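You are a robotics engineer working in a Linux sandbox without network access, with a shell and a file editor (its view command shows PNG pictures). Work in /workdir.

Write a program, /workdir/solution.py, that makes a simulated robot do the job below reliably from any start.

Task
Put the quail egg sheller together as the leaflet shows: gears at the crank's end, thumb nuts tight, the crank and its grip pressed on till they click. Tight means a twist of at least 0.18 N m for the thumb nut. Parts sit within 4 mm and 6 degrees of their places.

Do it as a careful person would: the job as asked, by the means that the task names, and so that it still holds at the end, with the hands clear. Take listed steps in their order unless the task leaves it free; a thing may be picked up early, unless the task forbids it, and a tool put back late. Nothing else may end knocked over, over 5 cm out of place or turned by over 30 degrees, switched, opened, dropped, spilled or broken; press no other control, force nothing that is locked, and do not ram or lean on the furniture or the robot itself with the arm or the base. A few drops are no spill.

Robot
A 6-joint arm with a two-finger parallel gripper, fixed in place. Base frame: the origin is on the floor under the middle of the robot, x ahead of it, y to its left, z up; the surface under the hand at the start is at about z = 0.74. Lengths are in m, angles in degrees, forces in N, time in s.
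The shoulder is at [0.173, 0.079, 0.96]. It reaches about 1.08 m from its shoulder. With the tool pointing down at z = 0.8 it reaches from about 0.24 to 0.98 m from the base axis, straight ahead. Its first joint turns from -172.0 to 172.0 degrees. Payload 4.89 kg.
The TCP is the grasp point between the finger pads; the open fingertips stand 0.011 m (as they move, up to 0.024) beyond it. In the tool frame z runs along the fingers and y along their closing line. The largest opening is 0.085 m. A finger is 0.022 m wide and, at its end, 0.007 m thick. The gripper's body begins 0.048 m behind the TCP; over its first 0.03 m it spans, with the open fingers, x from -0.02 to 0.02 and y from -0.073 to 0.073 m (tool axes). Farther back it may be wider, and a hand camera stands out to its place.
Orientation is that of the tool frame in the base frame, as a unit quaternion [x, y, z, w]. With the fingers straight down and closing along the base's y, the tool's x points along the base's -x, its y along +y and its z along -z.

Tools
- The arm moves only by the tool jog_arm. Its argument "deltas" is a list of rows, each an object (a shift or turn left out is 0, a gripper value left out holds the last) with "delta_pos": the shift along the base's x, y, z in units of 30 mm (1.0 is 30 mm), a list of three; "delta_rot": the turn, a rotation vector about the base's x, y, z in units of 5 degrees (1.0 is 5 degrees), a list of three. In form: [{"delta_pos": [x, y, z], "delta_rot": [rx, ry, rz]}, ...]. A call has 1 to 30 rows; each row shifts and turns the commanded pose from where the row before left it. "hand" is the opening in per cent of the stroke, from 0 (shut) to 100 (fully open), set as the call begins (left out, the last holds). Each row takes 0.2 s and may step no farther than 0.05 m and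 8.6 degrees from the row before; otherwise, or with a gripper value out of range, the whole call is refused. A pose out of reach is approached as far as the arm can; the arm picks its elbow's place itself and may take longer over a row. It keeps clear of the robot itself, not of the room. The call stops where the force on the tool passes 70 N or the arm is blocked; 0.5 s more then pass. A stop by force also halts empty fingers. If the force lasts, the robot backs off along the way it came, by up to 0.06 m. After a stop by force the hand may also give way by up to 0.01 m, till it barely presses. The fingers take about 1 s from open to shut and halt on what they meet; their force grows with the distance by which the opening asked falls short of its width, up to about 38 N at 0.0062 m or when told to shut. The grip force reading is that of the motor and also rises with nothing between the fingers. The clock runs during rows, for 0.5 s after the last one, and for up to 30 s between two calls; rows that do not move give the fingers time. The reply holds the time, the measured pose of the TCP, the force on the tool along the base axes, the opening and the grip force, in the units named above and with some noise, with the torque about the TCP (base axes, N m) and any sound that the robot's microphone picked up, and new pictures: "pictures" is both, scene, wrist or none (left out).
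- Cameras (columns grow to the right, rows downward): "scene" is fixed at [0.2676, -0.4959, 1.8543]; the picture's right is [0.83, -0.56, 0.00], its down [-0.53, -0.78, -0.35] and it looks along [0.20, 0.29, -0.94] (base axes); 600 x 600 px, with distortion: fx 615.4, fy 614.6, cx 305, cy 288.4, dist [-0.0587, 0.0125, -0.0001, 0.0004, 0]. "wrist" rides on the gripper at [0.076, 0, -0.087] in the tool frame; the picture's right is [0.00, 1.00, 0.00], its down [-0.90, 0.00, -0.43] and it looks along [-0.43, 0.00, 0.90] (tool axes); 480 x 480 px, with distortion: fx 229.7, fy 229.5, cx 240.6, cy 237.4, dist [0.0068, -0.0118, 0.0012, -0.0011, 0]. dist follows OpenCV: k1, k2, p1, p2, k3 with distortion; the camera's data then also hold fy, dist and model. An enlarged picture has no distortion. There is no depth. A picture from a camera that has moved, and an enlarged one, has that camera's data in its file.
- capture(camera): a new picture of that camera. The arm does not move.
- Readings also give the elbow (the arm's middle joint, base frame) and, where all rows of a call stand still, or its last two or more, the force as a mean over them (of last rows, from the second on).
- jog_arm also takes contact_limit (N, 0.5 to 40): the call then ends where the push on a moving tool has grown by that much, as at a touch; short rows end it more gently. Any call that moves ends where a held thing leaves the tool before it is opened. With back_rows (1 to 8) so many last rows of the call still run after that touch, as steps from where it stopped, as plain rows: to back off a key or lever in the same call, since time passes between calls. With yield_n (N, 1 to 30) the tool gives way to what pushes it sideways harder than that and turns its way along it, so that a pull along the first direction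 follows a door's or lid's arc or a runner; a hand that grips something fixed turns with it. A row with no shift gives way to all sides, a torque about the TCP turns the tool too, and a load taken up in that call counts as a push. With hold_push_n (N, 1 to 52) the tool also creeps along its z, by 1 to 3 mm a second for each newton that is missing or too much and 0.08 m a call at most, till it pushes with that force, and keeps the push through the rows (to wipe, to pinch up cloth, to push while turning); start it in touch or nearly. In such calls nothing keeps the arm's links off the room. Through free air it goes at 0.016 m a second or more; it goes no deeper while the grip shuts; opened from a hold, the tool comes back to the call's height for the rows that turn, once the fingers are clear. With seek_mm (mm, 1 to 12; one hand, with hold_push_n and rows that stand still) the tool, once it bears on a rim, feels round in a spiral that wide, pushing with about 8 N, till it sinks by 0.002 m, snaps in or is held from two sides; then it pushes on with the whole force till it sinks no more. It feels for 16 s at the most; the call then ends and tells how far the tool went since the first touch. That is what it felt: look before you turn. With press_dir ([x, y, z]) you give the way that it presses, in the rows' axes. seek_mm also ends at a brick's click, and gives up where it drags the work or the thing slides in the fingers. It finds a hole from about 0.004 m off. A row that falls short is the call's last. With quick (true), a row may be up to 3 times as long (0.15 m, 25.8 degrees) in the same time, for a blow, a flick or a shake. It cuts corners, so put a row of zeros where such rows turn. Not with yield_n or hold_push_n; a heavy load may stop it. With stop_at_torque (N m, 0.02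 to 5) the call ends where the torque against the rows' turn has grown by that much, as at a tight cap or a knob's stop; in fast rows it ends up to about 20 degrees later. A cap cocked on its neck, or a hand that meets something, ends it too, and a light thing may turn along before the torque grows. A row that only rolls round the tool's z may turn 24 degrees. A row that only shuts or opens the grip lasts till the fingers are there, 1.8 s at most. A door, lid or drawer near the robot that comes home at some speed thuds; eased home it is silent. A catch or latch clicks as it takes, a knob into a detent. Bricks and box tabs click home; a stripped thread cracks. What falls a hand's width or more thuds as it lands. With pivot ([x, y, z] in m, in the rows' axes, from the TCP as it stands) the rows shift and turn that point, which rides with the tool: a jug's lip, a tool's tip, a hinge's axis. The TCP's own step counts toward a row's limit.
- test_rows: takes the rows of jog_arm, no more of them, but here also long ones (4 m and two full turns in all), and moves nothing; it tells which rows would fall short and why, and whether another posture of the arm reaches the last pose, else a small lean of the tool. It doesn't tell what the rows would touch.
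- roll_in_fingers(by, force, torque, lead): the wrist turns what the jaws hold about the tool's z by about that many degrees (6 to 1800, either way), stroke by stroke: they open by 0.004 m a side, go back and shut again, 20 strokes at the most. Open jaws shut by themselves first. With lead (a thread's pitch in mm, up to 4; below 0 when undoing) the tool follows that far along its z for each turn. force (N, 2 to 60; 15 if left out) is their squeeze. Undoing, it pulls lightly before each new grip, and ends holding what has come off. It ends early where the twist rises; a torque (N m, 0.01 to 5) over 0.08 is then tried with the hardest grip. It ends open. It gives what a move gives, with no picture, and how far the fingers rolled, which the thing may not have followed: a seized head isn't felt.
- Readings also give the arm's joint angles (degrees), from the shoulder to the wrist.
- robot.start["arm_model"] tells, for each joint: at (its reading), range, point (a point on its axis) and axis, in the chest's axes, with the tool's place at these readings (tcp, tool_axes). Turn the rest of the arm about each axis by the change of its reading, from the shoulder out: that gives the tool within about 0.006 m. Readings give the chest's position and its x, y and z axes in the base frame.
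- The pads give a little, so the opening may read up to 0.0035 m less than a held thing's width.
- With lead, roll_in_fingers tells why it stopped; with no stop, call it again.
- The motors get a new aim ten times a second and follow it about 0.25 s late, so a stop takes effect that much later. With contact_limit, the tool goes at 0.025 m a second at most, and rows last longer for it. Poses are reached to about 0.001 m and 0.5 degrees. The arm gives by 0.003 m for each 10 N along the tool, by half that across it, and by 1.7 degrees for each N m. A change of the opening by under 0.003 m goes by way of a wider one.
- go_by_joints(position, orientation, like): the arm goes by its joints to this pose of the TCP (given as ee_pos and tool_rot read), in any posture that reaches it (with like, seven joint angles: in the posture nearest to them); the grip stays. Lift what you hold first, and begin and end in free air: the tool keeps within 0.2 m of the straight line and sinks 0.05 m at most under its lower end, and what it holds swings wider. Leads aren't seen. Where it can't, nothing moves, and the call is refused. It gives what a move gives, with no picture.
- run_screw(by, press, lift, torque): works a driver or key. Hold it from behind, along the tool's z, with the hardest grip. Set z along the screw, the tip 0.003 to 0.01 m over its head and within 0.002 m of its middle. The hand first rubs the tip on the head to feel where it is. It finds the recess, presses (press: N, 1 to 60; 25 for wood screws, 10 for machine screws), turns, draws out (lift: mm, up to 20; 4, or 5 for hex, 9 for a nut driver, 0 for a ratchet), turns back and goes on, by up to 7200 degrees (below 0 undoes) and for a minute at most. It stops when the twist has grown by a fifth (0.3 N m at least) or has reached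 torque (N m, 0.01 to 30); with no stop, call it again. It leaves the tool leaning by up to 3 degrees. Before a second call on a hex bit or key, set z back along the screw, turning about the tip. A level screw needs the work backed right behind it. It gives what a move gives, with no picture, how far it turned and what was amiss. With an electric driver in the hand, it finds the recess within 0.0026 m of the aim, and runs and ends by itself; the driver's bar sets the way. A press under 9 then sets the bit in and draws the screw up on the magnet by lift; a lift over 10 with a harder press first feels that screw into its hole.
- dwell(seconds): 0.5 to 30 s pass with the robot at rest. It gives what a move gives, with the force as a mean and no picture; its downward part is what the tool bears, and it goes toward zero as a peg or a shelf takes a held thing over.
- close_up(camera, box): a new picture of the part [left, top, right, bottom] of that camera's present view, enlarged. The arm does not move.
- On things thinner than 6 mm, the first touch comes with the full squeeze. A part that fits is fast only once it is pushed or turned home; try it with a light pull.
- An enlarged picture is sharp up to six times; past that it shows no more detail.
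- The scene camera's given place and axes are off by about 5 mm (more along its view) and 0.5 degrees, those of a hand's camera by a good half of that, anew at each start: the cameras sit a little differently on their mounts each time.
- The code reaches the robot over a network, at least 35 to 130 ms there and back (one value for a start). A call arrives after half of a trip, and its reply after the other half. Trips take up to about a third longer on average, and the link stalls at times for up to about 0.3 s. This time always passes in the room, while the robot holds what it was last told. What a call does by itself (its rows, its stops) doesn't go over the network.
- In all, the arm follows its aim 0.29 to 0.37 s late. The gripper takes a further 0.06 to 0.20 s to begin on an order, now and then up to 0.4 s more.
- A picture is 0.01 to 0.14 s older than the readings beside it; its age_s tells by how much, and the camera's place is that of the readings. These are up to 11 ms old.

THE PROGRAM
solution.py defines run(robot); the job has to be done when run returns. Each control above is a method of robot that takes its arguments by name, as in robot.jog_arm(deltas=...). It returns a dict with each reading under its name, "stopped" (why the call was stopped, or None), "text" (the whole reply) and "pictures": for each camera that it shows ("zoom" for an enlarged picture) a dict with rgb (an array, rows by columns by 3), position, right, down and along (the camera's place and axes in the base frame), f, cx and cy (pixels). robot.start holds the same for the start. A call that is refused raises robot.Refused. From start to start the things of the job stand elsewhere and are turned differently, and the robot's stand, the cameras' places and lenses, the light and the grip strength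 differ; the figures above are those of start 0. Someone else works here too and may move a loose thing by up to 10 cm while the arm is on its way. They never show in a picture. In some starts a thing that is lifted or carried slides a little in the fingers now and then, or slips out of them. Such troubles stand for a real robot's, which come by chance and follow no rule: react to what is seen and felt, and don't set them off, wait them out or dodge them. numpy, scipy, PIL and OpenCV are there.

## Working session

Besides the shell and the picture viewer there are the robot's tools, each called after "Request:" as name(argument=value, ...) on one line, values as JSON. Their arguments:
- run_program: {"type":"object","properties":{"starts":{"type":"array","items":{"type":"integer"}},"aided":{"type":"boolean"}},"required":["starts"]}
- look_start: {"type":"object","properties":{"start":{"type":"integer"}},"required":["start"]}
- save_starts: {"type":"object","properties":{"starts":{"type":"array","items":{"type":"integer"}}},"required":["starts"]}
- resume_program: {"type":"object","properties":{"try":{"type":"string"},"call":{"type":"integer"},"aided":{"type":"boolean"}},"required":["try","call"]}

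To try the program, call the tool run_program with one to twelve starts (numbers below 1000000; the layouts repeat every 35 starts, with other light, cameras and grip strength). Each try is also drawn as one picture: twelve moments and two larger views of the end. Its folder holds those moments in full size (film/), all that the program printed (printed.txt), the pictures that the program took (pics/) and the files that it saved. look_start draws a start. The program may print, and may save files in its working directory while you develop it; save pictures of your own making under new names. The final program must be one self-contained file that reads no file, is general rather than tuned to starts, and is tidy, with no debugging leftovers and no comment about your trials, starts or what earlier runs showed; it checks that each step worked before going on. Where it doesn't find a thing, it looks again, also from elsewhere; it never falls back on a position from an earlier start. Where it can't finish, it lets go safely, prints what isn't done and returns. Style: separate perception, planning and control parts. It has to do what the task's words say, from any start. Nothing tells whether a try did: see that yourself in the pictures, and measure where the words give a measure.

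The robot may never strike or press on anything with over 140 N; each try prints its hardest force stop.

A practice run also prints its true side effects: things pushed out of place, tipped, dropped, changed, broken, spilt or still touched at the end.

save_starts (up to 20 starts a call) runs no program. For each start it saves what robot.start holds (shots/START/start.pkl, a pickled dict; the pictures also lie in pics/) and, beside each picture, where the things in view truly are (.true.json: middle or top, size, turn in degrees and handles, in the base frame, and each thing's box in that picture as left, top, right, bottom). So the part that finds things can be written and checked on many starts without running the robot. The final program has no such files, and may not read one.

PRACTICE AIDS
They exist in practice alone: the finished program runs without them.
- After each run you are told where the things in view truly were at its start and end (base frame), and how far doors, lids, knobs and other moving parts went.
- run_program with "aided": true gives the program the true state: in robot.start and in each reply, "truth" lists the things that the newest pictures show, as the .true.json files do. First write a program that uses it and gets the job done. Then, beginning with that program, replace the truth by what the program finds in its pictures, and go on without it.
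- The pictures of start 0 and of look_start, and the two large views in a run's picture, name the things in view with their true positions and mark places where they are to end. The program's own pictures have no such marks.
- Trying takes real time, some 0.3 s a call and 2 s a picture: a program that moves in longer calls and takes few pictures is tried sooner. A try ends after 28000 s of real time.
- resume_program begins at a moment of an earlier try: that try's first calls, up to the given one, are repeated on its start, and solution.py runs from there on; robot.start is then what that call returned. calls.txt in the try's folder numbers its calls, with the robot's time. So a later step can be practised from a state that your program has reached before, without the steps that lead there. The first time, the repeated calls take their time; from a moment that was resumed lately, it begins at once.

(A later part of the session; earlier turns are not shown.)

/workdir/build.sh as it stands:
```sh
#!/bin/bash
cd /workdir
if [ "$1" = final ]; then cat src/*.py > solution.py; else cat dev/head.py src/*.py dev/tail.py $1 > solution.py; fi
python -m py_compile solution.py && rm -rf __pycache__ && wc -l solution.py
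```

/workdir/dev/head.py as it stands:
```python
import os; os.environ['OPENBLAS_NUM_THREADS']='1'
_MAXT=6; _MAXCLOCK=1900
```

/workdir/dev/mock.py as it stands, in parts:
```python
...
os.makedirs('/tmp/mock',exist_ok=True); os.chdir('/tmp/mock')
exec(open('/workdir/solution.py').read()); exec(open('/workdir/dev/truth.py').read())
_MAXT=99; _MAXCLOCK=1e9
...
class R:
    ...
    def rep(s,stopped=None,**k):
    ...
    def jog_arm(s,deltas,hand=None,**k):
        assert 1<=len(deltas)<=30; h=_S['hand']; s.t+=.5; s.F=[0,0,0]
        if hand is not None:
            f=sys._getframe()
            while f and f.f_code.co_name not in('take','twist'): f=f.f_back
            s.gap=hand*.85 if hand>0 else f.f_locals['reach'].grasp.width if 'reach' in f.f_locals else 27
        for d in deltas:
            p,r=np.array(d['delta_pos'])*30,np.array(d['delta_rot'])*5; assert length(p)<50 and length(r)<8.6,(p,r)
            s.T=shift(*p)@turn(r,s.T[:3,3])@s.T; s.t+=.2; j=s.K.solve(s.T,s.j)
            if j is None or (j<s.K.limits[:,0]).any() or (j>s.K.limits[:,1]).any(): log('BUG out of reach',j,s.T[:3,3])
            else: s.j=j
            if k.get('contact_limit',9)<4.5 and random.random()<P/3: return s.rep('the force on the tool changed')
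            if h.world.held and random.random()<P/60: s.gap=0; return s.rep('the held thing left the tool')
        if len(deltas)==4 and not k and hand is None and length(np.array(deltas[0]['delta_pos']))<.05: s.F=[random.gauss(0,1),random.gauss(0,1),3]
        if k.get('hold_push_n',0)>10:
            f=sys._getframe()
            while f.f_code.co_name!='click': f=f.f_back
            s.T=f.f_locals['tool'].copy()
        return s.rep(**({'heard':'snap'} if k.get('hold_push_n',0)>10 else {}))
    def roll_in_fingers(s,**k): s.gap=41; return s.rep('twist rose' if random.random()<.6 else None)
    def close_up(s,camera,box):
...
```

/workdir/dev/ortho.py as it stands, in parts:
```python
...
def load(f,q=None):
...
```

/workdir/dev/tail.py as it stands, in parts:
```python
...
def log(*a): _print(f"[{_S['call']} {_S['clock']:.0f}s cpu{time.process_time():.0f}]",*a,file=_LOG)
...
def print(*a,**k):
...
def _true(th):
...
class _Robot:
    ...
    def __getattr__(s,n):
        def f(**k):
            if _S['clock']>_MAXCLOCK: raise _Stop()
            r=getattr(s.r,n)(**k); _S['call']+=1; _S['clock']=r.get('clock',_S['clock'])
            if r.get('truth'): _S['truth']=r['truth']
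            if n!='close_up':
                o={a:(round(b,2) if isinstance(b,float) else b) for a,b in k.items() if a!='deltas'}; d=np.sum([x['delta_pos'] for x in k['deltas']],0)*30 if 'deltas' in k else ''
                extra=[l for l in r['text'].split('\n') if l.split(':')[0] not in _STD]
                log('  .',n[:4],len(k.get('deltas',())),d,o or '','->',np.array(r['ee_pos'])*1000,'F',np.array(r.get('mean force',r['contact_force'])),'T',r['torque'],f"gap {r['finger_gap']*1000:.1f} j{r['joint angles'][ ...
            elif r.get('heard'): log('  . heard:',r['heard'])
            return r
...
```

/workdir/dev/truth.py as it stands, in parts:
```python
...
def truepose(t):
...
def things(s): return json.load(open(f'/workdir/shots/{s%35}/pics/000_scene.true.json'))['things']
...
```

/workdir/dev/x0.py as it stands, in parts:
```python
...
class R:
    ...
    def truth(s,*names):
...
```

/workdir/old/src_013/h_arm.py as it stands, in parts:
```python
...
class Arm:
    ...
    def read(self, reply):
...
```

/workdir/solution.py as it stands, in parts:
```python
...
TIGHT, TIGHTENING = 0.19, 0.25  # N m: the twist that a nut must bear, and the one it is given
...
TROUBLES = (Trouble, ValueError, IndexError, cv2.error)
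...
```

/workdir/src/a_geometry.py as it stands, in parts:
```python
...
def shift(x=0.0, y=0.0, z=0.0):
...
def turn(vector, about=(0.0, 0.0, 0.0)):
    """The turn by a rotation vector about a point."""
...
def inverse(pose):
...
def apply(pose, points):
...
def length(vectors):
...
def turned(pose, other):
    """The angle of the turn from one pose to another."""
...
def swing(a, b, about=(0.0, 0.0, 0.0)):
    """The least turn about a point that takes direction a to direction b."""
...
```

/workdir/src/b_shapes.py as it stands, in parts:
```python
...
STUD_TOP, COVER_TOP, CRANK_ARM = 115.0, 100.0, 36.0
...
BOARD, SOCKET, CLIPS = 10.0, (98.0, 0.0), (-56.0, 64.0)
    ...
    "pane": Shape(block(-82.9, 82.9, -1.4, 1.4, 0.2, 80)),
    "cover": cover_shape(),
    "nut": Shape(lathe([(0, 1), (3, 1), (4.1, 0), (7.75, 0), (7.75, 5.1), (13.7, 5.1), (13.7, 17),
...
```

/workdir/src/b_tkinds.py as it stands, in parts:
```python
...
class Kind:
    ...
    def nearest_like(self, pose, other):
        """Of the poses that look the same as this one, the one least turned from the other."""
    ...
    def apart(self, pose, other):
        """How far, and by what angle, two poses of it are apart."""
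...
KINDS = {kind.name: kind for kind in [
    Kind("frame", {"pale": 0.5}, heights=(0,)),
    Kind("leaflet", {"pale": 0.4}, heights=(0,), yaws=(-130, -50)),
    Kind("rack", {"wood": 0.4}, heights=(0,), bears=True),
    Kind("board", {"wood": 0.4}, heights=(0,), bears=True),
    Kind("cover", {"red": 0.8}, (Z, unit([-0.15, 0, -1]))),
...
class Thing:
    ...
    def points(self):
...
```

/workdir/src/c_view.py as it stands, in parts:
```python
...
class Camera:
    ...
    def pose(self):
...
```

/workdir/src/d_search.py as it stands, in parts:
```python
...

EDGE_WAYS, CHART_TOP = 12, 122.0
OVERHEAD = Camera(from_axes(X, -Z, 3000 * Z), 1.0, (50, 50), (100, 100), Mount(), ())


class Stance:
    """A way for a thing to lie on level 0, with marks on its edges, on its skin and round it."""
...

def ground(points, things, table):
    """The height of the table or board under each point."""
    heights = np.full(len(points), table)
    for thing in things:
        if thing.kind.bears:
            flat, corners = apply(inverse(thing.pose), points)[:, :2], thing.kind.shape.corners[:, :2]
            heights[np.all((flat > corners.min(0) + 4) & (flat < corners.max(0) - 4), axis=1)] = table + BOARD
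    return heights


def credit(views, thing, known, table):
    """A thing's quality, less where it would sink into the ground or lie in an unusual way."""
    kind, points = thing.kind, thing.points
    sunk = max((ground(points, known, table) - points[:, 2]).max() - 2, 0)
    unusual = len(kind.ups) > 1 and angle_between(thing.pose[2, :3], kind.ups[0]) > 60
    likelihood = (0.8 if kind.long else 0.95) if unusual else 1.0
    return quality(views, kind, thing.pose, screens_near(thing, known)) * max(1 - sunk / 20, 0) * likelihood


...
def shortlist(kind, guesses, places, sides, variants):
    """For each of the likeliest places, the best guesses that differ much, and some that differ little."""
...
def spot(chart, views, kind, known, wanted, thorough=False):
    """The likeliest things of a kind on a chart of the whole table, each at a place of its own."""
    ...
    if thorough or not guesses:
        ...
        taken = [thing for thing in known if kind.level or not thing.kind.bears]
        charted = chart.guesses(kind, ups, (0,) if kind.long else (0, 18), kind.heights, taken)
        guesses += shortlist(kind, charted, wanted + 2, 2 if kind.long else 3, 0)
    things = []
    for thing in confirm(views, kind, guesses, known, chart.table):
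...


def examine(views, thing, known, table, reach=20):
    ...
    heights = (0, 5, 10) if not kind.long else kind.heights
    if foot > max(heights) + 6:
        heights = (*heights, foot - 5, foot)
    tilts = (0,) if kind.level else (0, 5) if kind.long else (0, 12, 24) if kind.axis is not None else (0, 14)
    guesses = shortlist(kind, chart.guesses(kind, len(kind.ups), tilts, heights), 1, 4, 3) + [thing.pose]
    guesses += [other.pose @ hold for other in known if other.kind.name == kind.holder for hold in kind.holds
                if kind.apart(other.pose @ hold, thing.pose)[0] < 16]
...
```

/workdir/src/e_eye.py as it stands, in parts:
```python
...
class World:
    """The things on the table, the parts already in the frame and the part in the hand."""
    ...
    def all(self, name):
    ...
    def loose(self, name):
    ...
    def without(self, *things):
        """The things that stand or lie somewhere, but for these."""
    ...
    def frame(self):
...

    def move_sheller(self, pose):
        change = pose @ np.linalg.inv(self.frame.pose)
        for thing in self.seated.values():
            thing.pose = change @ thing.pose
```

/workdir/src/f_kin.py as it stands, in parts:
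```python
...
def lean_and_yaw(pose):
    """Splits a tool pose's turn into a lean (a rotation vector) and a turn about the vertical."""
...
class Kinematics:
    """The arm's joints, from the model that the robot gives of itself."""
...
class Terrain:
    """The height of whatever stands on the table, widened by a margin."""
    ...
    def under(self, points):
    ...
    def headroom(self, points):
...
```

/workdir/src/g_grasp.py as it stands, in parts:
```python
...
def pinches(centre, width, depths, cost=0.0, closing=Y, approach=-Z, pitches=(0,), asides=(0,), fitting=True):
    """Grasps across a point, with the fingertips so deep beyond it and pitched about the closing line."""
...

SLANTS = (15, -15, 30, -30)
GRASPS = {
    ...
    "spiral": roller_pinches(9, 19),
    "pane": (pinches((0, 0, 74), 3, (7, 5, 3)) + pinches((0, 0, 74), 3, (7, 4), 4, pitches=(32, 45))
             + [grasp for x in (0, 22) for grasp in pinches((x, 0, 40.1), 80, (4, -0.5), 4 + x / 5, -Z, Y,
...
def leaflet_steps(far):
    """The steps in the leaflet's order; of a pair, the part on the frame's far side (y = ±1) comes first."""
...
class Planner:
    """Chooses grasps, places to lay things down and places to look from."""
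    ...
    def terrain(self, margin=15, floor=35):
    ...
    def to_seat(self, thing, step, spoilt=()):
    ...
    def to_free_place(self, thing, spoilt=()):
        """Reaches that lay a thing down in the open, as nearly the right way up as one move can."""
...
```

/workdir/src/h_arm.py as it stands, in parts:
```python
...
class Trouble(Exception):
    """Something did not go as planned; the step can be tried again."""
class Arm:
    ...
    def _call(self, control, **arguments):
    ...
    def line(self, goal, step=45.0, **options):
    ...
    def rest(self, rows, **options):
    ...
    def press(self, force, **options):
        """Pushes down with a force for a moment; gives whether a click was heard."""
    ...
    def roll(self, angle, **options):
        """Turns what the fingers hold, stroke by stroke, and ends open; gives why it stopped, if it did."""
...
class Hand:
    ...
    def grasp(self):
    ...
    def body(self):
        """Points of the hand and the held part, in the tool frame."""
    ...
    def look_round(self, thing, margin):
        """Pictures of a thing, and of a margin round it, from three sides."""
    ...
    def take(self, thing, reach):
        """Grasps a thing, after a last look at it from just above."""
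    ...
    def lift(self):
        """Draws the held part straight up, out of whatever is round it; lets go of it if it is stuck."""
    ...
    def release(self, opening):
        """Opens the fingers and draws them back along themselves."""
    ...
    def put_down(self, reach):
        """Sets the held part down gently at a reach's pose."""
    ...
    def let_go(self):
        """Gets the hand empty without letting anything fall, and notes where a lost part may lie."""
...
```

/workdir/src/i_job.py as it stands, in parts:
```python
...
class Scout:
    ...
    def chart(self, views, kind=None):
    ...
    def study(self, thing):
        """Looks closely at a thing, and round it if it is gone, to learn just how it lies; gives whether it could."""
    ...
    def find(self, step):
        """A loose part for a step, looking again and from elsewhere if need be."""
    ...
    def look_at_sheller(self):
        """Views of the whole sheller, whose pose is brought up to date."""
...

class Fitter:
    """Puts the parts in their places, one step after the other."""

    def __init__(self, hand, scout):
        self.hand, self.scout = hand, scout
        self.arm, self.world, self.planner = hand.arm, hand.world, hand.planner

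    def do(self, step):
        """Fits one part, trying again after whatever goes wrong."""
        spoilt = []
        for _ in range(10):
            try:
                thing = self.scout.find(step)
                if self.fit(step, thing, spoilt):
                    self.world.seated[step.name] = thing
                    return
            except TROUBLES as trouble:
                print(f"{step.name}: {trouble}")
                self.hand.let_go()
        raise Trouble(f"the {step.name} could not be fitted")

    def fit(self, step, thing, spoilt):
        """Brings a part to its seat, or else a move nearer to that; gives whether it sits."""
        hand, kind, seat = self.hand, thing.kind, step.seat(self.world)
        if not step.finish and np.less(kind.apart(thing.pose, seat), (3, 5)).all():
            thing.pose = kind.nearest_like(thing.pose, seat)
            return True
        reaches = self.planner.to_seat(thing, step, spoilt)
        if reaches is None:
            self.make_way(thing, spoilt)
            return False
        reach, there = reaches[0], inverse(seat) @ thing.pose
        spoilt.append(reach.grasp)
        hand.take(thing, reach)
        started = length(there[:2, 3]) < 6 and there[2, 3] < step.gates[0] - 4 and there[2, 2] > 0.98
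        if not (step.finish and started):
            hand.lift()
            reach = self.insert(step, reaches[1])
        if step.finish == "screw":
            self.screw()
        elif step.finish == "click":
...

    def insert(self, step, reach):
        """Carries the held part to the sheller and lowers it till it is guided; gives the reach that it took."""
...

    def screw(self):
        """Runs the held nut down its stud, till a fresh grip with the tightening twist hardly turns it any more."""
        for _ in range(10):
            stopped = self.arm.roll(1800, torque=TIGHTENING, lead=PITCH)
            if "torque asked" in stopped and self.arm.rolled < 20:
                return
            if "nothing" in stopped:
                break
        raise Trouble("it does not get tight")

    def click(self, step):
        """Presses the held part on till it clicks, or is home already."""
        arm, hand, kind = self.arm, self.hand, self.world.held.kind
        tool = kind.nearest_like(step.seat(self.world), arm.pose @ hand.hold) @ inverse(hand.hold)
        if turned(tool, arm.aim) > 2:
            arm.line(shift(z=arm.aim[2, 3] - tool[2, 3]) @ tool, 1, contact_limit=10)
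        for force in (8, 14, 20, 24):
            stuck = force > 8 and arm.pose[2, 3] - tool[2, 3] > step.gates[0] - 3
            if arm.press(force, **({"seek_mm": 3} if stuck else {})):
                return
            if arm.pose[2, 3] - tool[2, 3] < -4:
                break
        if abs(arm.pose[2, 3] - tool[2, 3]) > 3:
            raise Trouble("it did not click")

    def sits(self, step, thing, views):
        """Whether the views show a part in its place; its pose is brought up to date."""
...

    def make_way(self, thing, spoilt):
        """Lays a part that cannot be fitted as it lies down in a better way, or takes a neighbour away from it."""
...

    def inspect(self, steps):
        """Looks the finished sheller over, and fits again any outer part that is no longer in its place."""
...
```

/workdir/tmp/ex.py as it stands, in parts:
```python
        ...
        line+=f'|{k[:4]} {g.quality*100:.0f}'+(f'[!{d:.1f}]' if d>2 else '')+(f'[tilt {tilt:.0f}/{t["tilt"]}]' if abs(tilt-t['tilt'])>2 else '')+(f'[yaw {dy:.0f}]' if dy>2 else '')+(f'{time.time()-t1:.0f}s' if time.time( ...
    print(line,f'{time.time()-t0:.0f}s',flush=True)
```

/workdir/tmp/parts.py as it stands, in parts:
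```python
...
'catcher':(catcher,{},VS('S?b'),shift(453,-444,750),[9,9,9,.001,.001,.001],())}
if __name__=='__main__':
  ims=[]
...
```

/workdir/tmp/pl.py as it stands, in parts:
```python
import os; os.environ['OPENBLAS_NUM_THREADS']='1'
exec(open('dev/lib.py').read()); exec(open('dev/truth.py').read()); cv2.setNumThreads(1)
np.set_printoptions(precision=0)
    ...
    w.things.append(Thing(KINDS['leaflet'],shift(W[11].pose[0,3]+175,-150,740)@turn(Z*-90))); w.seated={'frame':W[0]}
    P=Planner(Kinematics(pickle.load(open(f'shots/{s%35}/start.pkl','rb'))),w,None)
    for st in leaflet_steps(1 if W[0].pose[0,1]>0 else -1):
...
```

View /workdir/tmp/m.png

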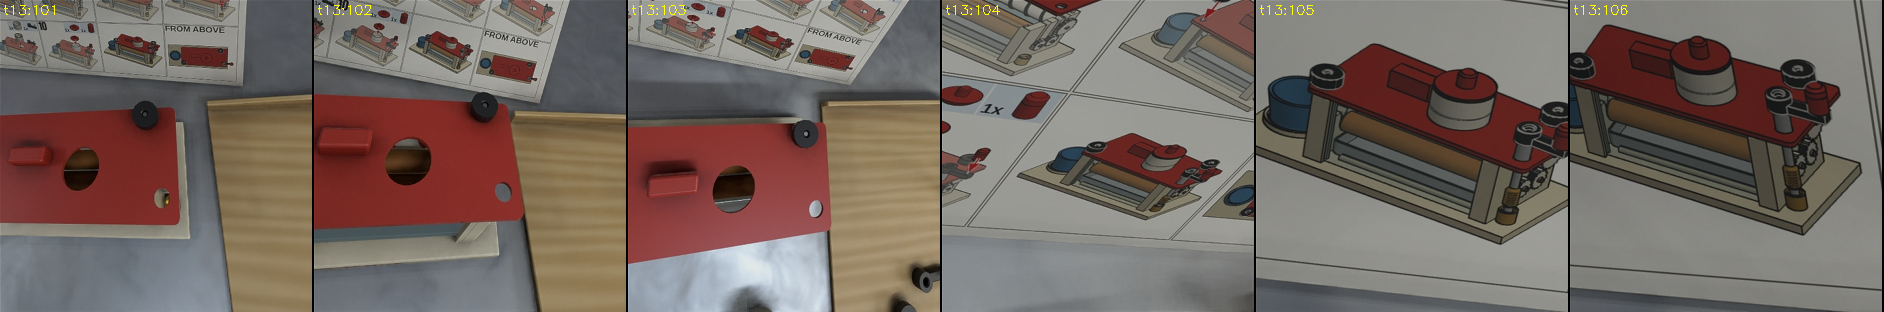

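```bash
cd /workdir && cat > dev/ed.py <<'E'
def sub(f,a,b):
    f=f if '/' in f else next(__import__('glob').iglob(f'/workdir/src/{f}*.py'))
    s=open(f).read(); assert s.count(a)==1,(f,s.count(a),a); open(f,'w').write(s.replace(a,b))
def between(f,a,b,new):
    f=f if '/' in f else next(__import__('glob').iglob(f'/workdir/src/{f}*.py'))
    s=open(f).read(); i=s.index(a); j=s.index(b,i+1) if b else len(s); open(f,'w').write(s[:i]+new+s[j:])
E
python - <<'E'
exec(open('dev/ed.py').read())
between('d_','def ground(','def credit(','''def ground(points, things, table):
    """The height of the table, a board or the leaflet's stand under each point."""
    heights = np.full(len(points), table)
    for thing in things:
        if thing.kind.bears or thing.kind.name == "leaflet":
            flat, corners = apply(inverse(thing.pose), points)[:, :2], thing.kind.shape.corners[:, :2]
            over = np.all((flat > corners.min(0) + 4) & (flat < corners.max(0) - 4), axis=1)
            heights[over] = table + (BOARD if thing.kind.bears else 1.7 * flat[over, 1] - 5)
    return heights


''')
sub('d_','''    if foot > max(heights) + 6:
        heights = (*heights, foot - 5, foot)
''','''    lost = reach > 20 and not kind.level
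    if lost:
        heights = (*heights, *ON_SHELLER)
    elif foot > max(heights) + 6:
        heights = (*heights, foot - 5, foot)
''')
sub('d_','''    guesses = shortlist(kind, chart.guesses(kind, len(kind.ups), tilts, heights), 1, 4, 3) + [thing.pose]
''','''    charted = chart.guesses(kind, len(kind.ups), tilts, heights, [other for other in known if other.kind is kind and lost])
    guesses = shortlist(kind, charted, 3 if lost else 1, 4, 3) + [thing.pose]
''')
sub('d_','''EDGE_WAYS, CHART_TOP = 12, 122.0
''','''EDGE_WAYS, CHART_TOP = 12, 122.0
ON_SHELLER = (15, 60, COVER_TOP - 2)    # heights at which a fallen part can come to lie in or on the sheller
''')
sub('d_','''        charted = chart.guesses(kind, ups, (0,) if kind.long else (0, 18), kind.heights, taken)
''','''        charted = chart.guesses(kind, ups, (0,) if kind.long else (0, 18), kind.heights + ON_SHELLER * thorough, taken)
''')
between('e_','    def move_sheller(',None,'''    def move_sheller(self, pose):
        """Notes a new pose of the frame, and with it of all that is in it or on it."""
        to_frame, corners = inverse(self.frame.pose), self.frame.kind.shape.corners
        for thing in self.without():
            centre = apply(to_frame, thing.centre)
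            if thing in self.seated.values() or np.all(((corners.min(0) < centre) & (centre < corners.max(0)))[:2]):
                thing.pose = pose @ to_frame @ thing.pose
        self.frame.pose = pose
''')
between('i_','class Fitter:','    def insert(','''class Fitter:
    """Puts the parts in their places, one step after the other."""

    def __init__(self, hand, scout):
        self.hand, self.scout = hand, scout
        self.arm, self.world, self.planner = hand.arm, hand.world, hand.planner
        self.spoilt = []        # the grasps already tried in this step
        self.shifted = []       # and the neighbours already moved out of the way

    def do(self, step):
        """Fits one part, trying again after whatever goes wrong."""
        self.spoilt, self.shifted, troubled = [], [], False
        for _ in range(12):
            try:
                if troubled:
                    self.scout.look_at_sheller()
                thing, troubled = self.scout.find(step), False
                if self.fit(step, thing):
                    self.world.seated[step.name] = thing
                    return
            except TROUBLES as trouble:
                print(f"{step.name}: {trouble}")
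                self.hand.let_go()
                troubled = True
        raise Trouble(f"the {step.name} could not be fitted")

    def fit(self, step, thing):
        """Brings a part to its seat, or else a move nearer to that; gives whether it sits."""
        hand, kind, seat = self.hand, thing.kind, step.seat(self.world)
        if not step.finish and np.less(kind.apart(thing.pose, seat), (3, 5)).all():
            thing.pose = kind.nearest_like(thing.pose, seat)
            return True
        reaches = self.planner.to_seat(thing, step, self.spoilt)
        if reaches is None:
            self.make_way(thing)
            return False
        reach, there = reaches[0], inverse(seat) @ thing.pose
        self.spoilt.append(reach.grasp)
        hand.take(thing, reach)
        started = length(there[:2, 3]) < 6 and there[2, 3] < step.gates[0] - 4 and there[2, 2] > 0.98
        if not (step.finish and started):
            hand.lift()
            reach = self.insert(step, reaches[1])
        fast = self.screw() if step.finish == "screw" else self.click(step) if step.finish == "click" else True
        hand.release(max(reach.opening, self.arm.gap))
        if not self.sits(step, thing, hand.look_round(thing, 20)):
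            raise Trouble("it does not sit in its place")
        if not fast:
            raise Trouble("it is not fast yet")
        return True

''')
between('i_','    def screw(','    def sits(','''    def screw(self):
        """Runs the held nut down; gives whether a fresh grip with the tightening twist then hardly turns it."""
        for _ in range(10):
            stopped = self.arm.roll(1800, torque=TIGHTENING, lead=PITCH)
            if "torque asked" in stopped and self.arm.rolled < 20:
                return True
            if "nothing" in stopped:
                break
        return False

    def click(self, step):
        """Presses the held part on; gives whether it clicked, or is home already."""
        arm, hand, kind = self.arm, self.hand, self.world.held.kind
        tool = kind.nearest_like(step.seat(self.world), arm.pose @ hand.hold) @ inverse(hand.hold)
        if turned(tool, arm.aim) > 2:
            arm.line(shift(z=arm.aim[2, 3] - tool[2, 3]) @ tool, 1, contact_limit=10)
        for force in (8, 14, 20, 24):
            stuck = force > 8 and arm.pose[2, 3] - tool[2, 3] > step.gates[0] - 3
            if arm.press(force, **({"seek_mm": 3} if stuck else {})):
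                return True
            if arm.pose[2, 3] - tool[2, 3] < -4:
                break
        return abs(arm.pose[2, 3] - tool[2, 3]) < 3

''')
between('i_','    def make_way(','    def inspect(','''    def make_way(self, thing):
        """Lays a part that cannot be fitted as it lies down in a better way, or takes a neighbour away from it."""
        world, skin = self.world, cKDTree(thing.points)
        for holder in world.all(thing.kind.holder) if thing.kind.props else ():
            self.scout.study(holder)
        gaps = {other: skin.query(other.points[:200])[0].min()
                for other in world.without(thing, *world.seated.values(), *self.shifted)
                if not (other.kind.level or other.kind.holder)}
        for other in [thing] + sorted((other for other in gaps if gaps[other] < 60), key=gaps.get):
            reaches = (other is thing or self.scout.study(other)) and self.planner.to_free_place(other, self.spoilt)
            if reaches:
                self.spoilt.append(reaches[0].grasp)
                self.hand.take(other, reaches[0])
                self.hand.lift()
                self.hand.put_down(reaches[1])
                self.shifted.append(other)
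                return
        world.stale = True
        raise Trouble("there is no way to take hold of it")

''')
sub('i_','''        hand.let_go()
        missing''','''        hand.let_go()
        hand.withdraw()
        missing''')
s=open('src/h_arm.py').read().rstrip('\n')+'''

    def withdraw(self):
        """Raises the empty hand clear of everything."""
        with contextlib.suppress(Trouble):
            room = self.planner.terrain().headroom(apply(self.arm.aim, self.body()))
            self.arm.line(shift(z=max(40 - room, 0)) @ self.arm.aim, 5, contact_limit=10)
'''
open('src/h_arm.py','w').write(s)
E
cat > tmp/pp.py <<'E'
import os; os.environ['OPENBLAS_NUM_THREADS']='1'
exec(open('dev/lib.py').read()); exec(open('dev/truth.py').read()); cv2.setNumThreads(1)
np.set_printoptions(precision=0)
def mkworld(s,upto):
    th=things(s); w=World(); W=[Thing(KINDS[truepose(t)[0]],truepose(t)[1]) for t in th]
    w.things=W+[Thing(KINDS['rack'],W[5].pose@shift(-4,-87,-10)),Thing(KINDS['board'],W[11].pose@shift(-98,0,-10))]
    for t in w.things[-2:]: t.pose[2,3]=740
    w.things.append(Thing(KINDS['leaflet'],shift(W[11].pose[0,3]+175,-150,740)@turn(Z*-90))); w.seated={'frame':W[0]}
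    P=Planner(Kinematics(pickle.load(open(f'shots/{s%35}/start.pkl','rb'))),w,None)
    for st in leaflet_steps(1 if W[0].pose[0,1]>0 else -1):
        t=sorted(w.loose(st.kind),key=lambda t:t.centre[0])[0]
        if st.name==upto: return w,P,st,t
        t.pose=st.seat(w); w.seated[st.name]=t
def rr(r): return r and f'w{r[0].grasp.width} g{r[0].grasp.cost:.0f} '+' > '.join(f'l{length(lean_and_yaw(x.tool)[0]):.0f} c{x.cost:.0f}' for x in r)+f' up{r[1].pose[2,:3]*9}'
if __name__=='__main__':
  name=sys.argv[1].replace('_',' '); ui=int(sys.argv[2])
  for s in map(int,sys.argv[3:]):
    w,P,st,t=mkworld(s,name); rng=np.random.default_rng(s); T=Terrain(w.without(t),740.,0); home=t.centre
    while 1:
        p=home+(w.frame.centre-home)*rng.uniform(0,1.1)+rng.normal(0,50,3); t.pose=shift(*p[:2],740)@turn(Z*rng.uniform(0,360))@Stance(t.kind.shape,swing(t.kind.ups[ui],Z)).pose
        g=ground(t.points,w.without(t),740.); t.pose[2,3]+=g.max()-740
        if np.ptp(g)<1 and T.under(t.points).max()<g.max()+1: break
    out=f'{s} {t.centre}'; t0=time.time(); sp=[]
    for i in range(4):
        r=P.to_seat(t,st,sp)
        if r: out+=' SEAT '+rr(r); break
        r=P.to_free_place(t,sp); out+=f' | {rr(r)}'
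        if not r: break
        t.pose=r[1].pose; sp.append(r[0].grasp)
        if t.kind.thin and abs(t.pose[2,0])>.9: R=w.all('rack')[0].pose; t.pose=R@turn(X*-6,(0,133,20))@inverse(R)@t.pose
    print(out,f'{time.time()-t0:.0f}s',flush=True)
E
python tmp/pp.py first_pane 0 0 1 2 3 4 5 6 7 8 9 10 11 & python tmp/pp.py second_pane 0 12 13 14 15 16 17 18 19 20 21 22 23 > tmp/o2; wait; cat tmp/o2
```

```text
0 [439. -45. 741.] | None 1s
1 [ 508. -111.  741.] | None 1s
2 [481. 234. 751.] | w80 g12 l40 c4 > l58 c4 up[-9.  1.  0.] SEAT w3 g4 l59 c4 > l32 c8 up[0. 0. 9.] 1s
3 [639. 122. 751.] | None 1s
4 [539. 191. 751.] | None 1s
5 [550.  87. 751.] | None 1s
6 [711. -80. 741.] | None 1s
7 [669.  93. 751.] | None 1s
8 [702. 172. 751.] | None 1s
9 [ 578. -233.  741.] | None 0s
10 [579. -24. 741.] | None 1s
11 [651.  96. 751.] | None 1s
12 [895. 212. 741.] | None 1s
13 [620.  48. 751.] | w80 g8 l40 c4 > l42 c3 up[-9. -1.  0.] SEAT w3 g4 l47 c3 > l45 c3 up[0. 0. 9.] 0s
14 [701. 107. 751.] | w80 g8 l40 c4 > l42 c3 up[-9. -1.  0.] SEAT w3 g4 l47 c4 > l45 c3 up[0. 0. 9.] 0s
15 [657.  35. 751.] | w80 g8 l40 c4 > l42 c3 up[-9. -1.  0.] SEAT w3 g4 l47 c3 > l45 c3 up[0. 0. 9.] 0s
16 [875. 173. 741.] | w80 g8 l40 c4 > l42 c3 up[-9. -1.  0.] SEAT w3 g4 l47 c3 > l45 c3 up[0. 0. 9.] 0s
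17 [874. 155. 741.] | w80 g8 l40 c4 > l42 c3 up[-9. -1.  0.] SEAT w3 g4 l47 c3 > l45 c3 up[0. 0. 9.] 0s
18 [727. 173. 741.] | w80 g8 l40 c4 > l42 c3 up[-9. -1.  0.] SEAT w3 g4 l47 c3 > l45 c3 up[0. 0. 9.] 0s
19 [504. 170. 751.] | w80 g8 l40 c4 > l42 c3 up[-9. -1.  0.] SEAT w3 g4 l47 c3 > l45 c3 up[0. 0. 9.] 0s
20 [656.  94. 751.] | w80 g8 l40 c4 > l42 c3 up[-9. -1.  0.] SEAT w3 g4 l47 c3 > l45 c3 up[0. 0. 9.] 1s
21 [695. 138. 751.] | w80 g8 l40 c4 > l42 c3 up[-9. -1.  0.] SEAT w3 g4 l47 c3 > l45 c3 up[0. 0. 9.] 0s
22 [683. 186. 751.] | w80 g8 l40 c4 > l42 c3 up[-9. -1.  0.] SEAT w3 g4 l47 c3 > l45 c3 up[0. 0. 9.] 1s
23 [531. 142. 751.] | w80 g8 l40 c4 > l42 c3 up[-9. -1.  0.] SEAT w3 g4 l47 c3 > l45 c3 up[0. 0. 9.] 0s
```

```bash
cd /workdir && grep -n "def urgency" -A3 src/i_job.py && grep -n "withdraw" src/*.py && sed -i 's/key=lambda t:t.centre\[0\])\[0\]/key=lambda t:t.centre[0]*(-1 if t.kind.thin else 1))[0]/' tmp/pp.py && (python tmp/pp.py first_pane 0 0 1 2 3 4 5 6 7 8 9 10 11 | cut -c1-130 & python tmp/pp.py first_pane 0 24 25 26 27 28 29 30 31 32 33 34 | cut -c1-130 > tmp/o2; wait; cat tmp/o2)
```

```text
112:        def urgency(thing):
113-            return bool(thing.quality), length(thing.centre - step.seat(world)[:3, 3]) > 90, thing.centre[0]
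114-
115-        for outlook in (None, *OUTLOOKS)[world.stale:]:
src/h_arm.py:278:    def withdraw(self):
src/i_job.py:327:        hand.withdraw()
0 [450. -45. 741.] | w80 g8 l25 c3 > l57 c6 up[-9. -1.  0.] SEAT w3 g4 l59 c4 > l32 c8 up[0. 0. 9.] 1s
1 [ 516. -111.  741.] | None 0s
2 [745. 187. 741.] | w80 g8 l40 c4 > l42 c3 up[-9. -1.  0.] SEAT w3 g4 l59 c4 > l32 c8 up[0. 0. 9.] 1s
3 [875. 145. 741.] | w80 g8 l25 c4 > l57 c6 up[-9. -1.  0.] SEAT w3 g4 l59 c4 > l32 c7 up[0. 0. 9.] 1s
4 [562. 192. 751.] | w80 g8 l25 c3 > l57 c6 up[-9. -1.  0.] SEAT w3 g4 l47 c3 > l45 c3 up[0. 0. 9.] 0s
5 [755. 192. 741.] | w80 g8 l40 c4 > l42 c3 up[-9. -1.  0.] SEAT w3 g4 l59 c4 > l32 c8 up[0. 0. 9.] 1s
6 [ 619. -107.  741.] | None 0s
7 [864. 183. 741.] | w80 g8 l40 c4 > l42 c3 up[-9. -1.  0.] SEAT w3 g4 l59 c4 > l32 c8 up[0. 0. 9.] 1s
8 [690. 193. 751.] | w80 g8 l25 c3 > l57 c6 up[-9. -1.  0.] SEAT w3 g4 l47 c3 > l45 c3 up[0. 0. 9.] 1s
9 [ 573. -192.  741.] | w80 g8 l40 c5 > l42 c3 up[-9. -1.  0.] SEAT w3 g4 l59 c4 > l32 c8 up[0. 0. 9.] 1s
10 [590. -25. 741.] | None 0s
11 [595.  92. 751.] | None 0s
24 [807. 267. 741.] | w80 g8 l40 c4 > l42 c3 up[-9. -1.  0.] SEAT w3 g4 l59 c4 > l32 c7 up[0. 0. 9.] 1s
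25 [620.  95. 751.] | w80 g8 l25 c3 > l57 c6 up[-9. -1.  0.] SEAT w3 g4 l47 c3 > l45 c3 up[0. 0. 9.] 1s
26 [500. 226. 751.] | w80 g8 l25 c3 > l57 c6 up[-9. -1.  0.] SEAT w3 g4 l59 c4 > l32 c7 up[0. 0. 9.] 1s
27 [651.  63. 751.] | w80 g8 l40 c5 > l42 c3 up[-9. -1.  0.] SEAT w3 g4 l47 c3 > l45 c3 up[0. 0. 9.] 1s
28 [606. 170. 751.] | w80 g8 l40 c5 > l42 c3 up[-9. -1.  0.] SEAT w3 g4 l59 c4 > l32 c8 up[0. 0. 9.] 1s
29 [505. -28. 741.] | w80 g8 l40 c4 > l42 c3 up[-9. -1.  0.] SEAT w3 g4 l47 c3 > l45 c3 up[0. 0. 9.] 0s
30 [654.  95. 751.] | w80 g8 l25 c3 > l57 c6 up[-9. -1.  0.] SEAT w3 g4 l59 c4 > l32 c8 up[0. 0. 9.] 1s
31 [616.  26. 741.] | w80 g8 l40 c4 > l42 c3 up[-9. -1.  0.] SEAT w3 g4 l59 c4 > l32 c7 up[0. 0. 9.] 1s
32 [538. 182. 751.] | w80 g8 l40 c5 > l42 c3 up[-9. -1.  0.] SEAT w3 g4 l47 c3 > l45 c3 up[0. 0. 9.] 0s
33 [776. 162. 741.] | w80 g8 l40 c4 > l42 c3 up[-9. -1.  0.] SEAT w3 g4 l59 c4 > l32 c8 up[0. 0. 9.] 1s
34 [595. 113. 751.] | None 1s
```

```bash
cd /workdir && python - <<'E'
exec(open('dev/ed.py').read())
sub('i_','''            return bool(thing.quality), length(thing.centre - step.seat(world)[:3, 3]) > 90, thing.centre[0]
''','''            """A fallen part comes first, then one by the seat, then the nearer one, but of the panes the rear one."""
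            away = length(thing.centre - step.seat(world)[:3, 3]) > 90
            return bool(thing.quality), away, -thing.centre[0] if thing.kind.thin else thing.centre[0]
''')
between('g_','    "pane": (pinches','    "cover":','''    "pane": pinches((0, 0, 74), 3, (7, 5, 3)) + pinches((0, 0, 74), 3, (7, 4), 4, pitches=(45, 32)) + edge_pinches(),
''')
sub('g_','''SLANTS = (15''','''def edge_pinches():
    """Grasps across a fallen pane: slanted ones to stand it on end by, and upright ones to move it by."""
    ways = [(0, (25, 40, 55), 4), (22, (25, 40, 55), 10), (0, (0,), 4), (35, (0,), 6), (-60, (0,), 7), (60, (0,), 7)]
    return [grasp for x, pitches, cost in ways
            for grasp in pinches((x, 0, 40.1), 80, (4, -0.5), cost, -Z, Y, pitches, (11,), False)]


SLANTS = (15''')
E
python tmp/pp.py first_pane 0 1 6 10 11 34 2 | cut -c1-160; for a in "shaft 0" "first_nut 1" "first_nut 2" "cover 1" "pan 1"; do echo $a; python tmp/pp.py $a 1 6 10 11 34 2 | cut -c1-170; done
```

```text
1 [ 516. -111.  741.] | None 0s
6 [ 619. -107.  741.] | None 1s
10 [590. -25. 741.] | None 1s
11 [595.  92. 751.] | None 1s
34 [595. 113. 751.] | None 1s
2 [745. 187. 741.] | w80 g8 l40 c4 > l42 c3 up[-9. -1.  0.] SEAT w3 g4 l59 c4 > l32 c8 up[0. 0. 9.] 1s
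shaft 0
1 [ 611. -392.  757.] | None 2s
6 [ 713. -509.  757.] SEAT w14 g5 l30 c4 > l60 c6 up[0. 0. 9.] 10s
10 [ 701. -419.  757.] SEAT w14 g5 l30 c4 > l60 c6 up[0. 0. 9.] 10s
11 [ 669. -452.  757.] | None 1s
34 [ 537. -492.  757.] SEAT w14 g5 l30 c4 > l60 c5 up[0. 0. 9.] 8s
2 [ 482. -377.  757.] SEAT w14 g5 l30 c4 > l60 c5 up[0. 0. 9.] 7s
first_nut 1
1 [ 488. -240.  754.] | w27.4 g3 l60 c6 > l30 c3 up[0. 0. 9.] SEAT w27.4 g0 l0 c1 > l0 c2 up[0. 0. 9.] 5s
6 [ 573. -307.  754.] | w27.4 g2 l15 c4 > l0 c2 up[9. 0. 0.] | w27.4 g4 l45 c3 > l45 c5 up[0. 0. 9.] SEAT w27.4 g0 l0 c1 > l0 c2 up[0. 0. 9.] 12s
10 [ 482. -349.  754.] | w27.4 g4 l33 c5 > l60 c7 up[0. 0. 9.] SEAT w27.4 g0 l0 c1 > l0 c2 up[0. 0. 9.] 2s
11 [ 488. -246.  754.] | w27.4 g4 l45 c4 > l45 c5 up[0. 0. 9.] SEAT w27.4 g0 l0 c1 > l0 c2 up[0. 0. 9.] 9s
34 [ 372. -319.  754.] | w27.4 g3 l60 c5 > l30 c3 up[0. 0. 9.] SEAT w27.4 g0 l0 c1 > l0 c2 up[0. 0. 9.] 5s
2 [ 364. -283.  764.] | w27.4 g2 l0 c1 > l0 c2 up[9. 0. 0.] | w27.4 g3 l60 c5 > l30 c4 up[0. 0. 9.] SEAT w27.4 g0 l0 c1 > l0 c2 up[0. 0. 9.] 8s
first_nut 2
1 [ 488. -240.  748.] | w27.4 g4 l30 c3 > l60 c6 up[9. 0. 0.] | w27.4 g4 l45 c3 > l45 c5 up[0. 0. 9.] SEAT w27.4 g0 l0 c1 > l0 c2 up[0. 0. 9.] 19s
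6 [ 573. -307.  748.] | w27.4 g5 l45 c4 > l45 c4 up[9. 0. 0.] | w27.4 g4 l33 c5 > l60 c7 up[0. 0. 9.] SEAT w27.4 g0 l0 c1 > l0 c2 up[0. 0. 9.] 20s
10 [ 427. -323.  748.] | w27.4 g4 l30 c3 > l60 c6 up[9. 0. 0.] | w27.4 g3 l60 c6 > l30 c3 up[0. 0. 9.] SEAT w27.4 g0 l0 c1 > l0 c2 up[0. 0. 9.] 12s
11 [ 488. -246.  748.] | w27.4 g4 l30 c3 > l60 c5 up[9. 0. 0.] | w27.4 g4 l30 c3 > l60 c6 up[0. 0. 9.] SEAT w27.4 g0 l0 c1 > l0 c2 up[0. 0. 9.] 21s
34 [ 372. -319.  748.] | w27.4 g4 l30 c3 > l60 c6 up[9. 0. 0.] | w27.4 g3 l60 c5 > l30 c3 up[0. 0. 9.] SEAT w27.4 g0 l0 c1 > l0 c2 up[0. 0. 9.] 10s
2 [ 438. -189.  748.] | w27.4 g4 l30 c3 > l60 c5 up[9. 0. 0.] | w27.4 g4 l45 c3 > l45 c5 up[0. 0. 9.] SEAT w27.4 g0 l0 c1 > l0 c2 up[0. 0. 9.] 14s
cover 1
1 [ 676. -430.  759.] | None 0s
6 [ 727. -530.  759.] | None 0s
10 [ 657. -362.  759.] | None 0s
11 [ 672. -467.  759.] | None 0s
34 [ 871. -520.  749.] | None 0s
2 [ 567. -379.  759.] | None 0s
pan 1
1 [ 729. -118.  749.] | None 1s
6 [ 587. -107.  749.] | None 1s
10 [674. 180. 759.] | None 1s
11 [ 500. -226.  749.] | None 1s
34 [848. 182. 749.] | w58 g2 l0 c2 > l0 c2 up[ 0.  0. -9.] | w58 g2 l0 c1 > l0 c2 up[ 0.  0. -9.] | w58 g3 l0 c1 > l0 c2 up[ 0.  0. -9.] | w58 g3 l0 c1 > l0 c2 up[ 0.  0.
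2 [418. -78. 749.] | w58 g2 l0 c5 > l0 c2 up[ 0.  0. -9.] | w58 g2 l0 c1 > l0 c2 up[ 0.  0. -9.] | w58 g3 l0 c1 > l0 c2 up[ 0.  0. -9.] | w58 g3 l0 c1 > l0 c2 up[ 0.  0. 
```

```bash
cd /workdir && for a in "catcher 1" "catcher 2" "hopper 1" "hopper 2" "stopper 1" "stopper 2" "crank 1" "crank 3" "grip 1" "grip 2"; do echo $a; python tmp/pp.py $a 1 6 10 11 | sed 's/  */ /g; s/\. /,/g' | cut -c1-190; done
```

```text
catcher 1
1 [ 515,-259,765.] SEAT w55 g2 l55 c5 > l30 c3 up[0,0,9.] 0s
6 [ 499,-743,765.] SEAT w55 g2 l54 c4 > l30 c2 up[0,0,9.] 0s
10 [ 560,-381,775.] SEAT w55 g2 l54 c4 > l30 c3 up[0,0,9.] 0s
11 [ 524,-404,775.] SEAT w55 g2 l54 c4 > l30 c2 up[0,0,9.] 0s
catcher 2
1 [ 515,-259,759.] | w54 g7 l45 c4 > l51 c4 up[9,0,1.] SEAT w55 g2 l55 c6 > l30 c3 up[0,0,9.] 9s
6 [ 499,-743,759.] | w54 g7 l45 c4 > l51 c4 up[9,0,1.] | w54 g3 l41 c3 > l45 c3 up[0,0,9.] SEAT w55 g0 l0 c1 > l0 c1 up[0,0,9.] 8s
10 [ 560,-381,769.] | w54 g7 l45 c4 > l51 c4 up[9,0,1.] SEAT w55 g2 l54 c4 > l30 c3 up[0,0,9.] 6s
11 [ 524,-404,769.] | w54 g7 l45 c4 > l51 c4 up[9,0,1.] | w54 g2 l39 c3 > l45 c3 up[0,0,9.] SEAT w55 g0 l0 c1 > l0 c1 up[0,0,9.] 10s
hopper 1
1 [ 599,-350,777.] | w54 g2 l33 c3 > l60 c5 up[0,0,9.] SEAT w54 g0 l0 c1 > l0 c2 up[0,0,9.] 4s
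6 [ 448,-400,767.] SEAT w54 g2 l60 c5 > l30 c2 up[0,0,9.] 0s
10 [ 603,-163,767.] | w54 g2 l45 c3 > l45 c4 up[0,0,9.] SEAT w54 g0 l0 c1 > l0 c2 up[0,0,9.] 5s
11 [ 588,-305,767.] SEAT w54 g2 l60 c5 > l30 c2 up[0,0,9.] 0s
hopper 2
1 [ 599,-350,771.] | w54 g2 l45 c3 > l45 c3 up[9,0,0.] | w54 g2 l45 c3 > l45 c3 up[0,0,9.] SEAT w54 g0 l0 c1 > l0 c2 up[0,0,9.] 12s
6 [ 448,-400,761.] | w54 g2 l45 c3 > l45 c3 up[9,0,0.] | w54 g3 l33 c4 > l60 c5 up[0,0,9.] SEAT w54 g0 l0 c1 > l0 c1 up[0,0,9.] 9s
10 [ 603,-163,761.] | w54 g2 l45 c3 > l45 c3 up[9,0,0.] SEAT w54 g2 l60 c5 > l30 c3 up[0,0,9.] 8s
11 [ 588,-305,761.] | w54 g2 l45 c3 > l45 c3 up[9,0,0.] | w54 g2 l45 c3 > l45 c3 up[0,0,9.] SEAT w54 g0 l0 c1 > l0 c1 up[0,0,9.] 10s
stopper 1
1 [ 608,-325,764.] | w53.7 g3 l11 c2 > l8 c2 up[-6,0,-7.] | w53.7 g2 l7 c1 > l7 c2 up[-6,0,-7.] | w53.7 g2 l8 c1 > l8 c2 up[-6,0,-7.] | w53.7 g2 l7 c2 > l7 c2 up[-6,0,-7.] 7s
6 [ 706,-439,764.] | w53.7 g2 l7 c1 > l7 c2 up[-6,0,-7.] | w53.7 g2 l8 c1 > l8 c2 up[-6,0,-7.] | w53.7 g2 l7 c2 > l7 c2 up[-6,0,-7.] | w53.7 g2 l8 c1 > l8 c2 up[-6,0,-7.] 7s
10 [ 683,-365,764.] | w53.7 g2 l7 c1 > l7 c2 up[-6,0,-7.] | w53.7 g2 l8 c1 > l8 c2 up[-6,0,-7.] | w53.7 g3 l7 c1 > l7 c2 up[-6,0,-7.] | w53.7 g3 l7 c1 > l7 c2 up[-6,0,-7.] 8s
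11 [ 553,-264,754.] | w53.7 g2 l8 c1 > l8 c2 up[-6,0,-7.] | w53.7 g2 l7 c1 > l7 c2 up[-6,0,-7.] | w53.7 g2 l7 c2 > l7 c2 up[-6,0,-7.] | w53.7 g2 l8 c1 > l8 c2 up[-6,0,-7.] 5s
stopper 2
1 [ 527,-359,763.] | w53.7 g2 l30 c2 > l8 c2 up[-6,0,-7.] | w53.7 g2 l7 c1 > l7 c2 up[-6,0,-7.] | w53.7 g2 l7 c2 > l7 c2 up[-6,0,-7.] | w53.7 g2 l8 c1 > l8 c2 up[-6,0,-7.] 6s
6 [ 706,-439,763.] | w53.7 g2 l30 c2 > l8 c2 up[-6,0,-7.] | w53.7 g2 l7 c1 > l7 c2 up[-6,0,-7.] | w53.7 g2 l7 c2 > l7 c2 up[-6,0,-7.] | w53.7 g2 l8 c1 > l8 c2 up[-6,0,-7.] 9s
10 [ 683,-365,763.] | w53.7 g2 l30 c2 > l8 c2 up[-6,0,-7.] | w53.7 g2 l7 c1 > l7 c2 up[-6,0,-7.] | w53.7 g3 l7 c1 > l7 c2 up[-6,0,-7.] | w53.7 g3 l7 c1 > l7 c2 up[-6,0,-7.] 9s
11 [ 553,-264,753.] | w53.7 g2 l30 c2 > l8 c2 up[-6,0,-7.] | w53.7 g2 l7 c1 > l7 c2 up[-6,0,-7.] | w53.7 g2 l7 c2 > l7 c2 up[-6,0,-7.] | w53.7 g2 l8 c1 > l8 c2 up[-6,0,-7.] 7s
crank 1
1 [ 686,-322,763.] | None 0s
6 [ 679,-476,763.] | None 0s
10 [ 631,-349,763.] | None 0s
11 [ 584,-446,763.] | None 0s
crank 3
1 [ 534,-258,749.] | None 1s
6 [ 679,-476,759.] | w21.6 g2 l11 c4 > l11 c2 up[ 2,0,-9.] | w21.6 g3 l11 c2 > l11 c2 up[ 2,0,-9.] | w21.6 g3 l11 c2 > l11 c2 up[ 2,0,-9.] | w21.6 g3 l11 c2 > l11 c2 up[ 2,0,-9.] 11s
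10 [ 631,-349,759.] | w21.6 g2 l11 c2 > l11 c2 up[ 2,0,-9.] | w21.6 g3 l11 c2 > l11 c2 up[ 2,0,-9.] | w21.6 g3 l11 c2 > l11 c2 up[ 2,0,-9.] | w21.6 g4 l11 c2 > l11 c2 up[ 2,0,-9.] 8s
11 [ 584,-446,759.] | w21.6 g2 l11 c2 > l11 c2 up[ 2,0,-9.] | w21.6 g3 l11 c2 > l11 c2 up[ 2,0,-9.] | w21.6 g3 l11 c2 > l11 c2 up[ 2,0,-9.] | w21.6 g2 l11 c3 > l11 c2 up[ 2,0,-9.] 9s
grip 1
1 [ 486,-316,759.] | w17.9 g4 l30 c3 > l60 c6 up[0,0,9.] SEAT w17.9 g0 l0 c1 > l0 c2 up[0,0,9.] 4s
6 [ 661,-478,759.] | w17.9 g4 l30 c3 > l60 c6 up[0,0,9.] SEAT w17.9 g0 l0 c1 > l0 c2 up[0,0,9.] 2s
10 [ 547,-439,759.] | w17.9 g4 l30 c3 > l60 c6 up[0,0,9.] SEAT w17.9 g0 l0 c1 > l0 c2 up[0,0,9.] 3s
11 [ 514,-418,759.] | w17.9 g4 l30 c3 > l60 c6 up[0,0,9.] SEAT w17.9 g0 l0 c1 > l0 c2 up[0,0,9.] 4s
grip 2
1 [ 486,-316,764.] | w17.9 g4 l60 c5 > l30 c3 up[9,0,0.] | w17.9 g5 l60 c6 > l30 c3 up[0,0,9.] SEAT w17.9 g0 l0 c1 > l0 c2 up[0,0,9.] 17s
6 [ 661,-478,764.] | w17.9 g4 l60 c5 > l30 c3 up[9,0,0.] | w17.9 g2 l0 c2 > l0 c2 up[9,0,0.] | w17.9 g3 l0 c1 > l0 c2 up[9,0,0.] | w17.9 g2 l0 c2 > l0 c2 up[9,0,0.] 26s
10 [ 547,-439,764.] | w17.9 g4 l60 c5 > l30 c3 up[9,0,0.] | w17.9 g5 l45 c4 > l45 c5 up[0,0,9.] SEAT w17.9 g0 l0 c1 > l0 c2 up[0,0,9.] 12s
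11 [ 514,-418,764.] | w17.9 g4 l60 c5 > l30 c3 up[9,0,0.] | w17.9 g5 l60 c5 > l30 c3 up[0,0,9.] SEAT w17.9 g0 l0 c1 > l0 c2 up[0,0,9.] 12s
```

```bash
cd /workdir && cat > dev/x_torque.py <<'E'
log('cwd',os.getcwd(),sys.argv,{k:v for k,v in os.environ.items() if 'START' in k.upper()} and '')
_insp=Fitter.inspect
def _inspect(self,steps):
    _insp(self,steps); log('PRINT JOB DONE')
    if int(self.world.frame.pose[0,3])%2: return
    st=steps[9]; th=self.world.seated[st.name]; r=self.planner.to_seat(th,st); arm=self.arm; R=arm.robot
    self.hand.take(th,r[0]); arm.rest(4)
    for k in range(26):
        T=[R.jog_arm(deltas=[{}]*2)['torque'][2] for _ in range(3)]
        if k%2==0: R.capture(camera='wrist')
        log('CURVE',k,T,'tool',round(lean_and_yaw(arm.pose)[1],1),_true(th)[-12:] if k%2==0 else '',arm.heard)
        if 'crack' in arm.heard: break
        arm._call(R.jog_arm,deltas=[{'delta_rot':[0,0,-(0.1 if k<8 else 0.3 if k<16 else 0.8)]},{},{}])
    arm.aim=arm.pose; self.hand.release(45)
Fitter.inspect=_inspect
E
sed -i '1d' dev/x_torque.py
python - <<'E'
exec(open('dev/ed.py').read())
sub('dev/mock.py',"return s.rep('twist rose' if","return s.rep('twist rose to the torque asked' if")
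sub('dev/mock.py',"    def roll_in_fingers","    def capture(s,**k): return s.rep()\n    def roll_in_fingers")
sub('dev/mock.py',"np.array(d['delta_pos'])*30,np.array(d['delta_rot'])*5","np.array(d.get('delta_pos',[0,0,0]))*30,np.array(d.get('delta_rot',[0,0,0]))*5")
E
./build.sh dev/x_torque.py && for s in 4 6; do timeout 280 python dev/mock.py $s 0.0$s; grep -c CURVE /tmp/mock/log.txt; grep -A6 "BUG" /tmp/mock/log.txt | head -20; grep "PRINT\|END" /tmp/mock/log.txt | cut -c1-120; done
```

```text
2219 solution.py
0
[575 788s cpu40] BUG Traceback (most recent call last):
  File "<string>", line 2202, in run
  File "<string>", line 2114, in run
  File "<string>", line 2213, in _inspect
  File "<string>", line 2155, in f
KeyError: 'delta_pos'

[175 252s cpu12] PRINT spiral: it has slipped out of the fingers
[449 632s cpu30] PRINT crank: it has slipped out of the fingers
[568 777s cpu40] PRINT JOB DONE
[575 788s cpu40] END cpu 40 wall 45 MB 152
0
[37 44s cpu2] PRINT catcher: it has slipped out of the fingers
[206 282s cpu13] PRINT spiral: it has slipped out of the fingers
[641 808s cpu39] PRINT JOB DONE
[641 808s cpu39] PRINT The sheller is put together.
[641 808s cpu39] END cpu 39 wall 38 MB 155
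```

```bash
cd /workdir && sed -i "s/x\['delta_pos'\] for x/x.get('delta_pos',[0,0,0]) for x/" dev/tail.py && sed -i 's/_MAXT=6; _MAXCLOCK=1900/_MAXT=6; _MAXCLOCK=1750/' dev/head.py && ./build.sh dev/x_torque.py && timeout 280 python dev/mock.py 4 0.0; grep -c CURVE /tmp/mock/log.txt; grep -A6 "BUG" /tmp/mock/log.txt | head -20
```

```text
2219 solution.py
26
```

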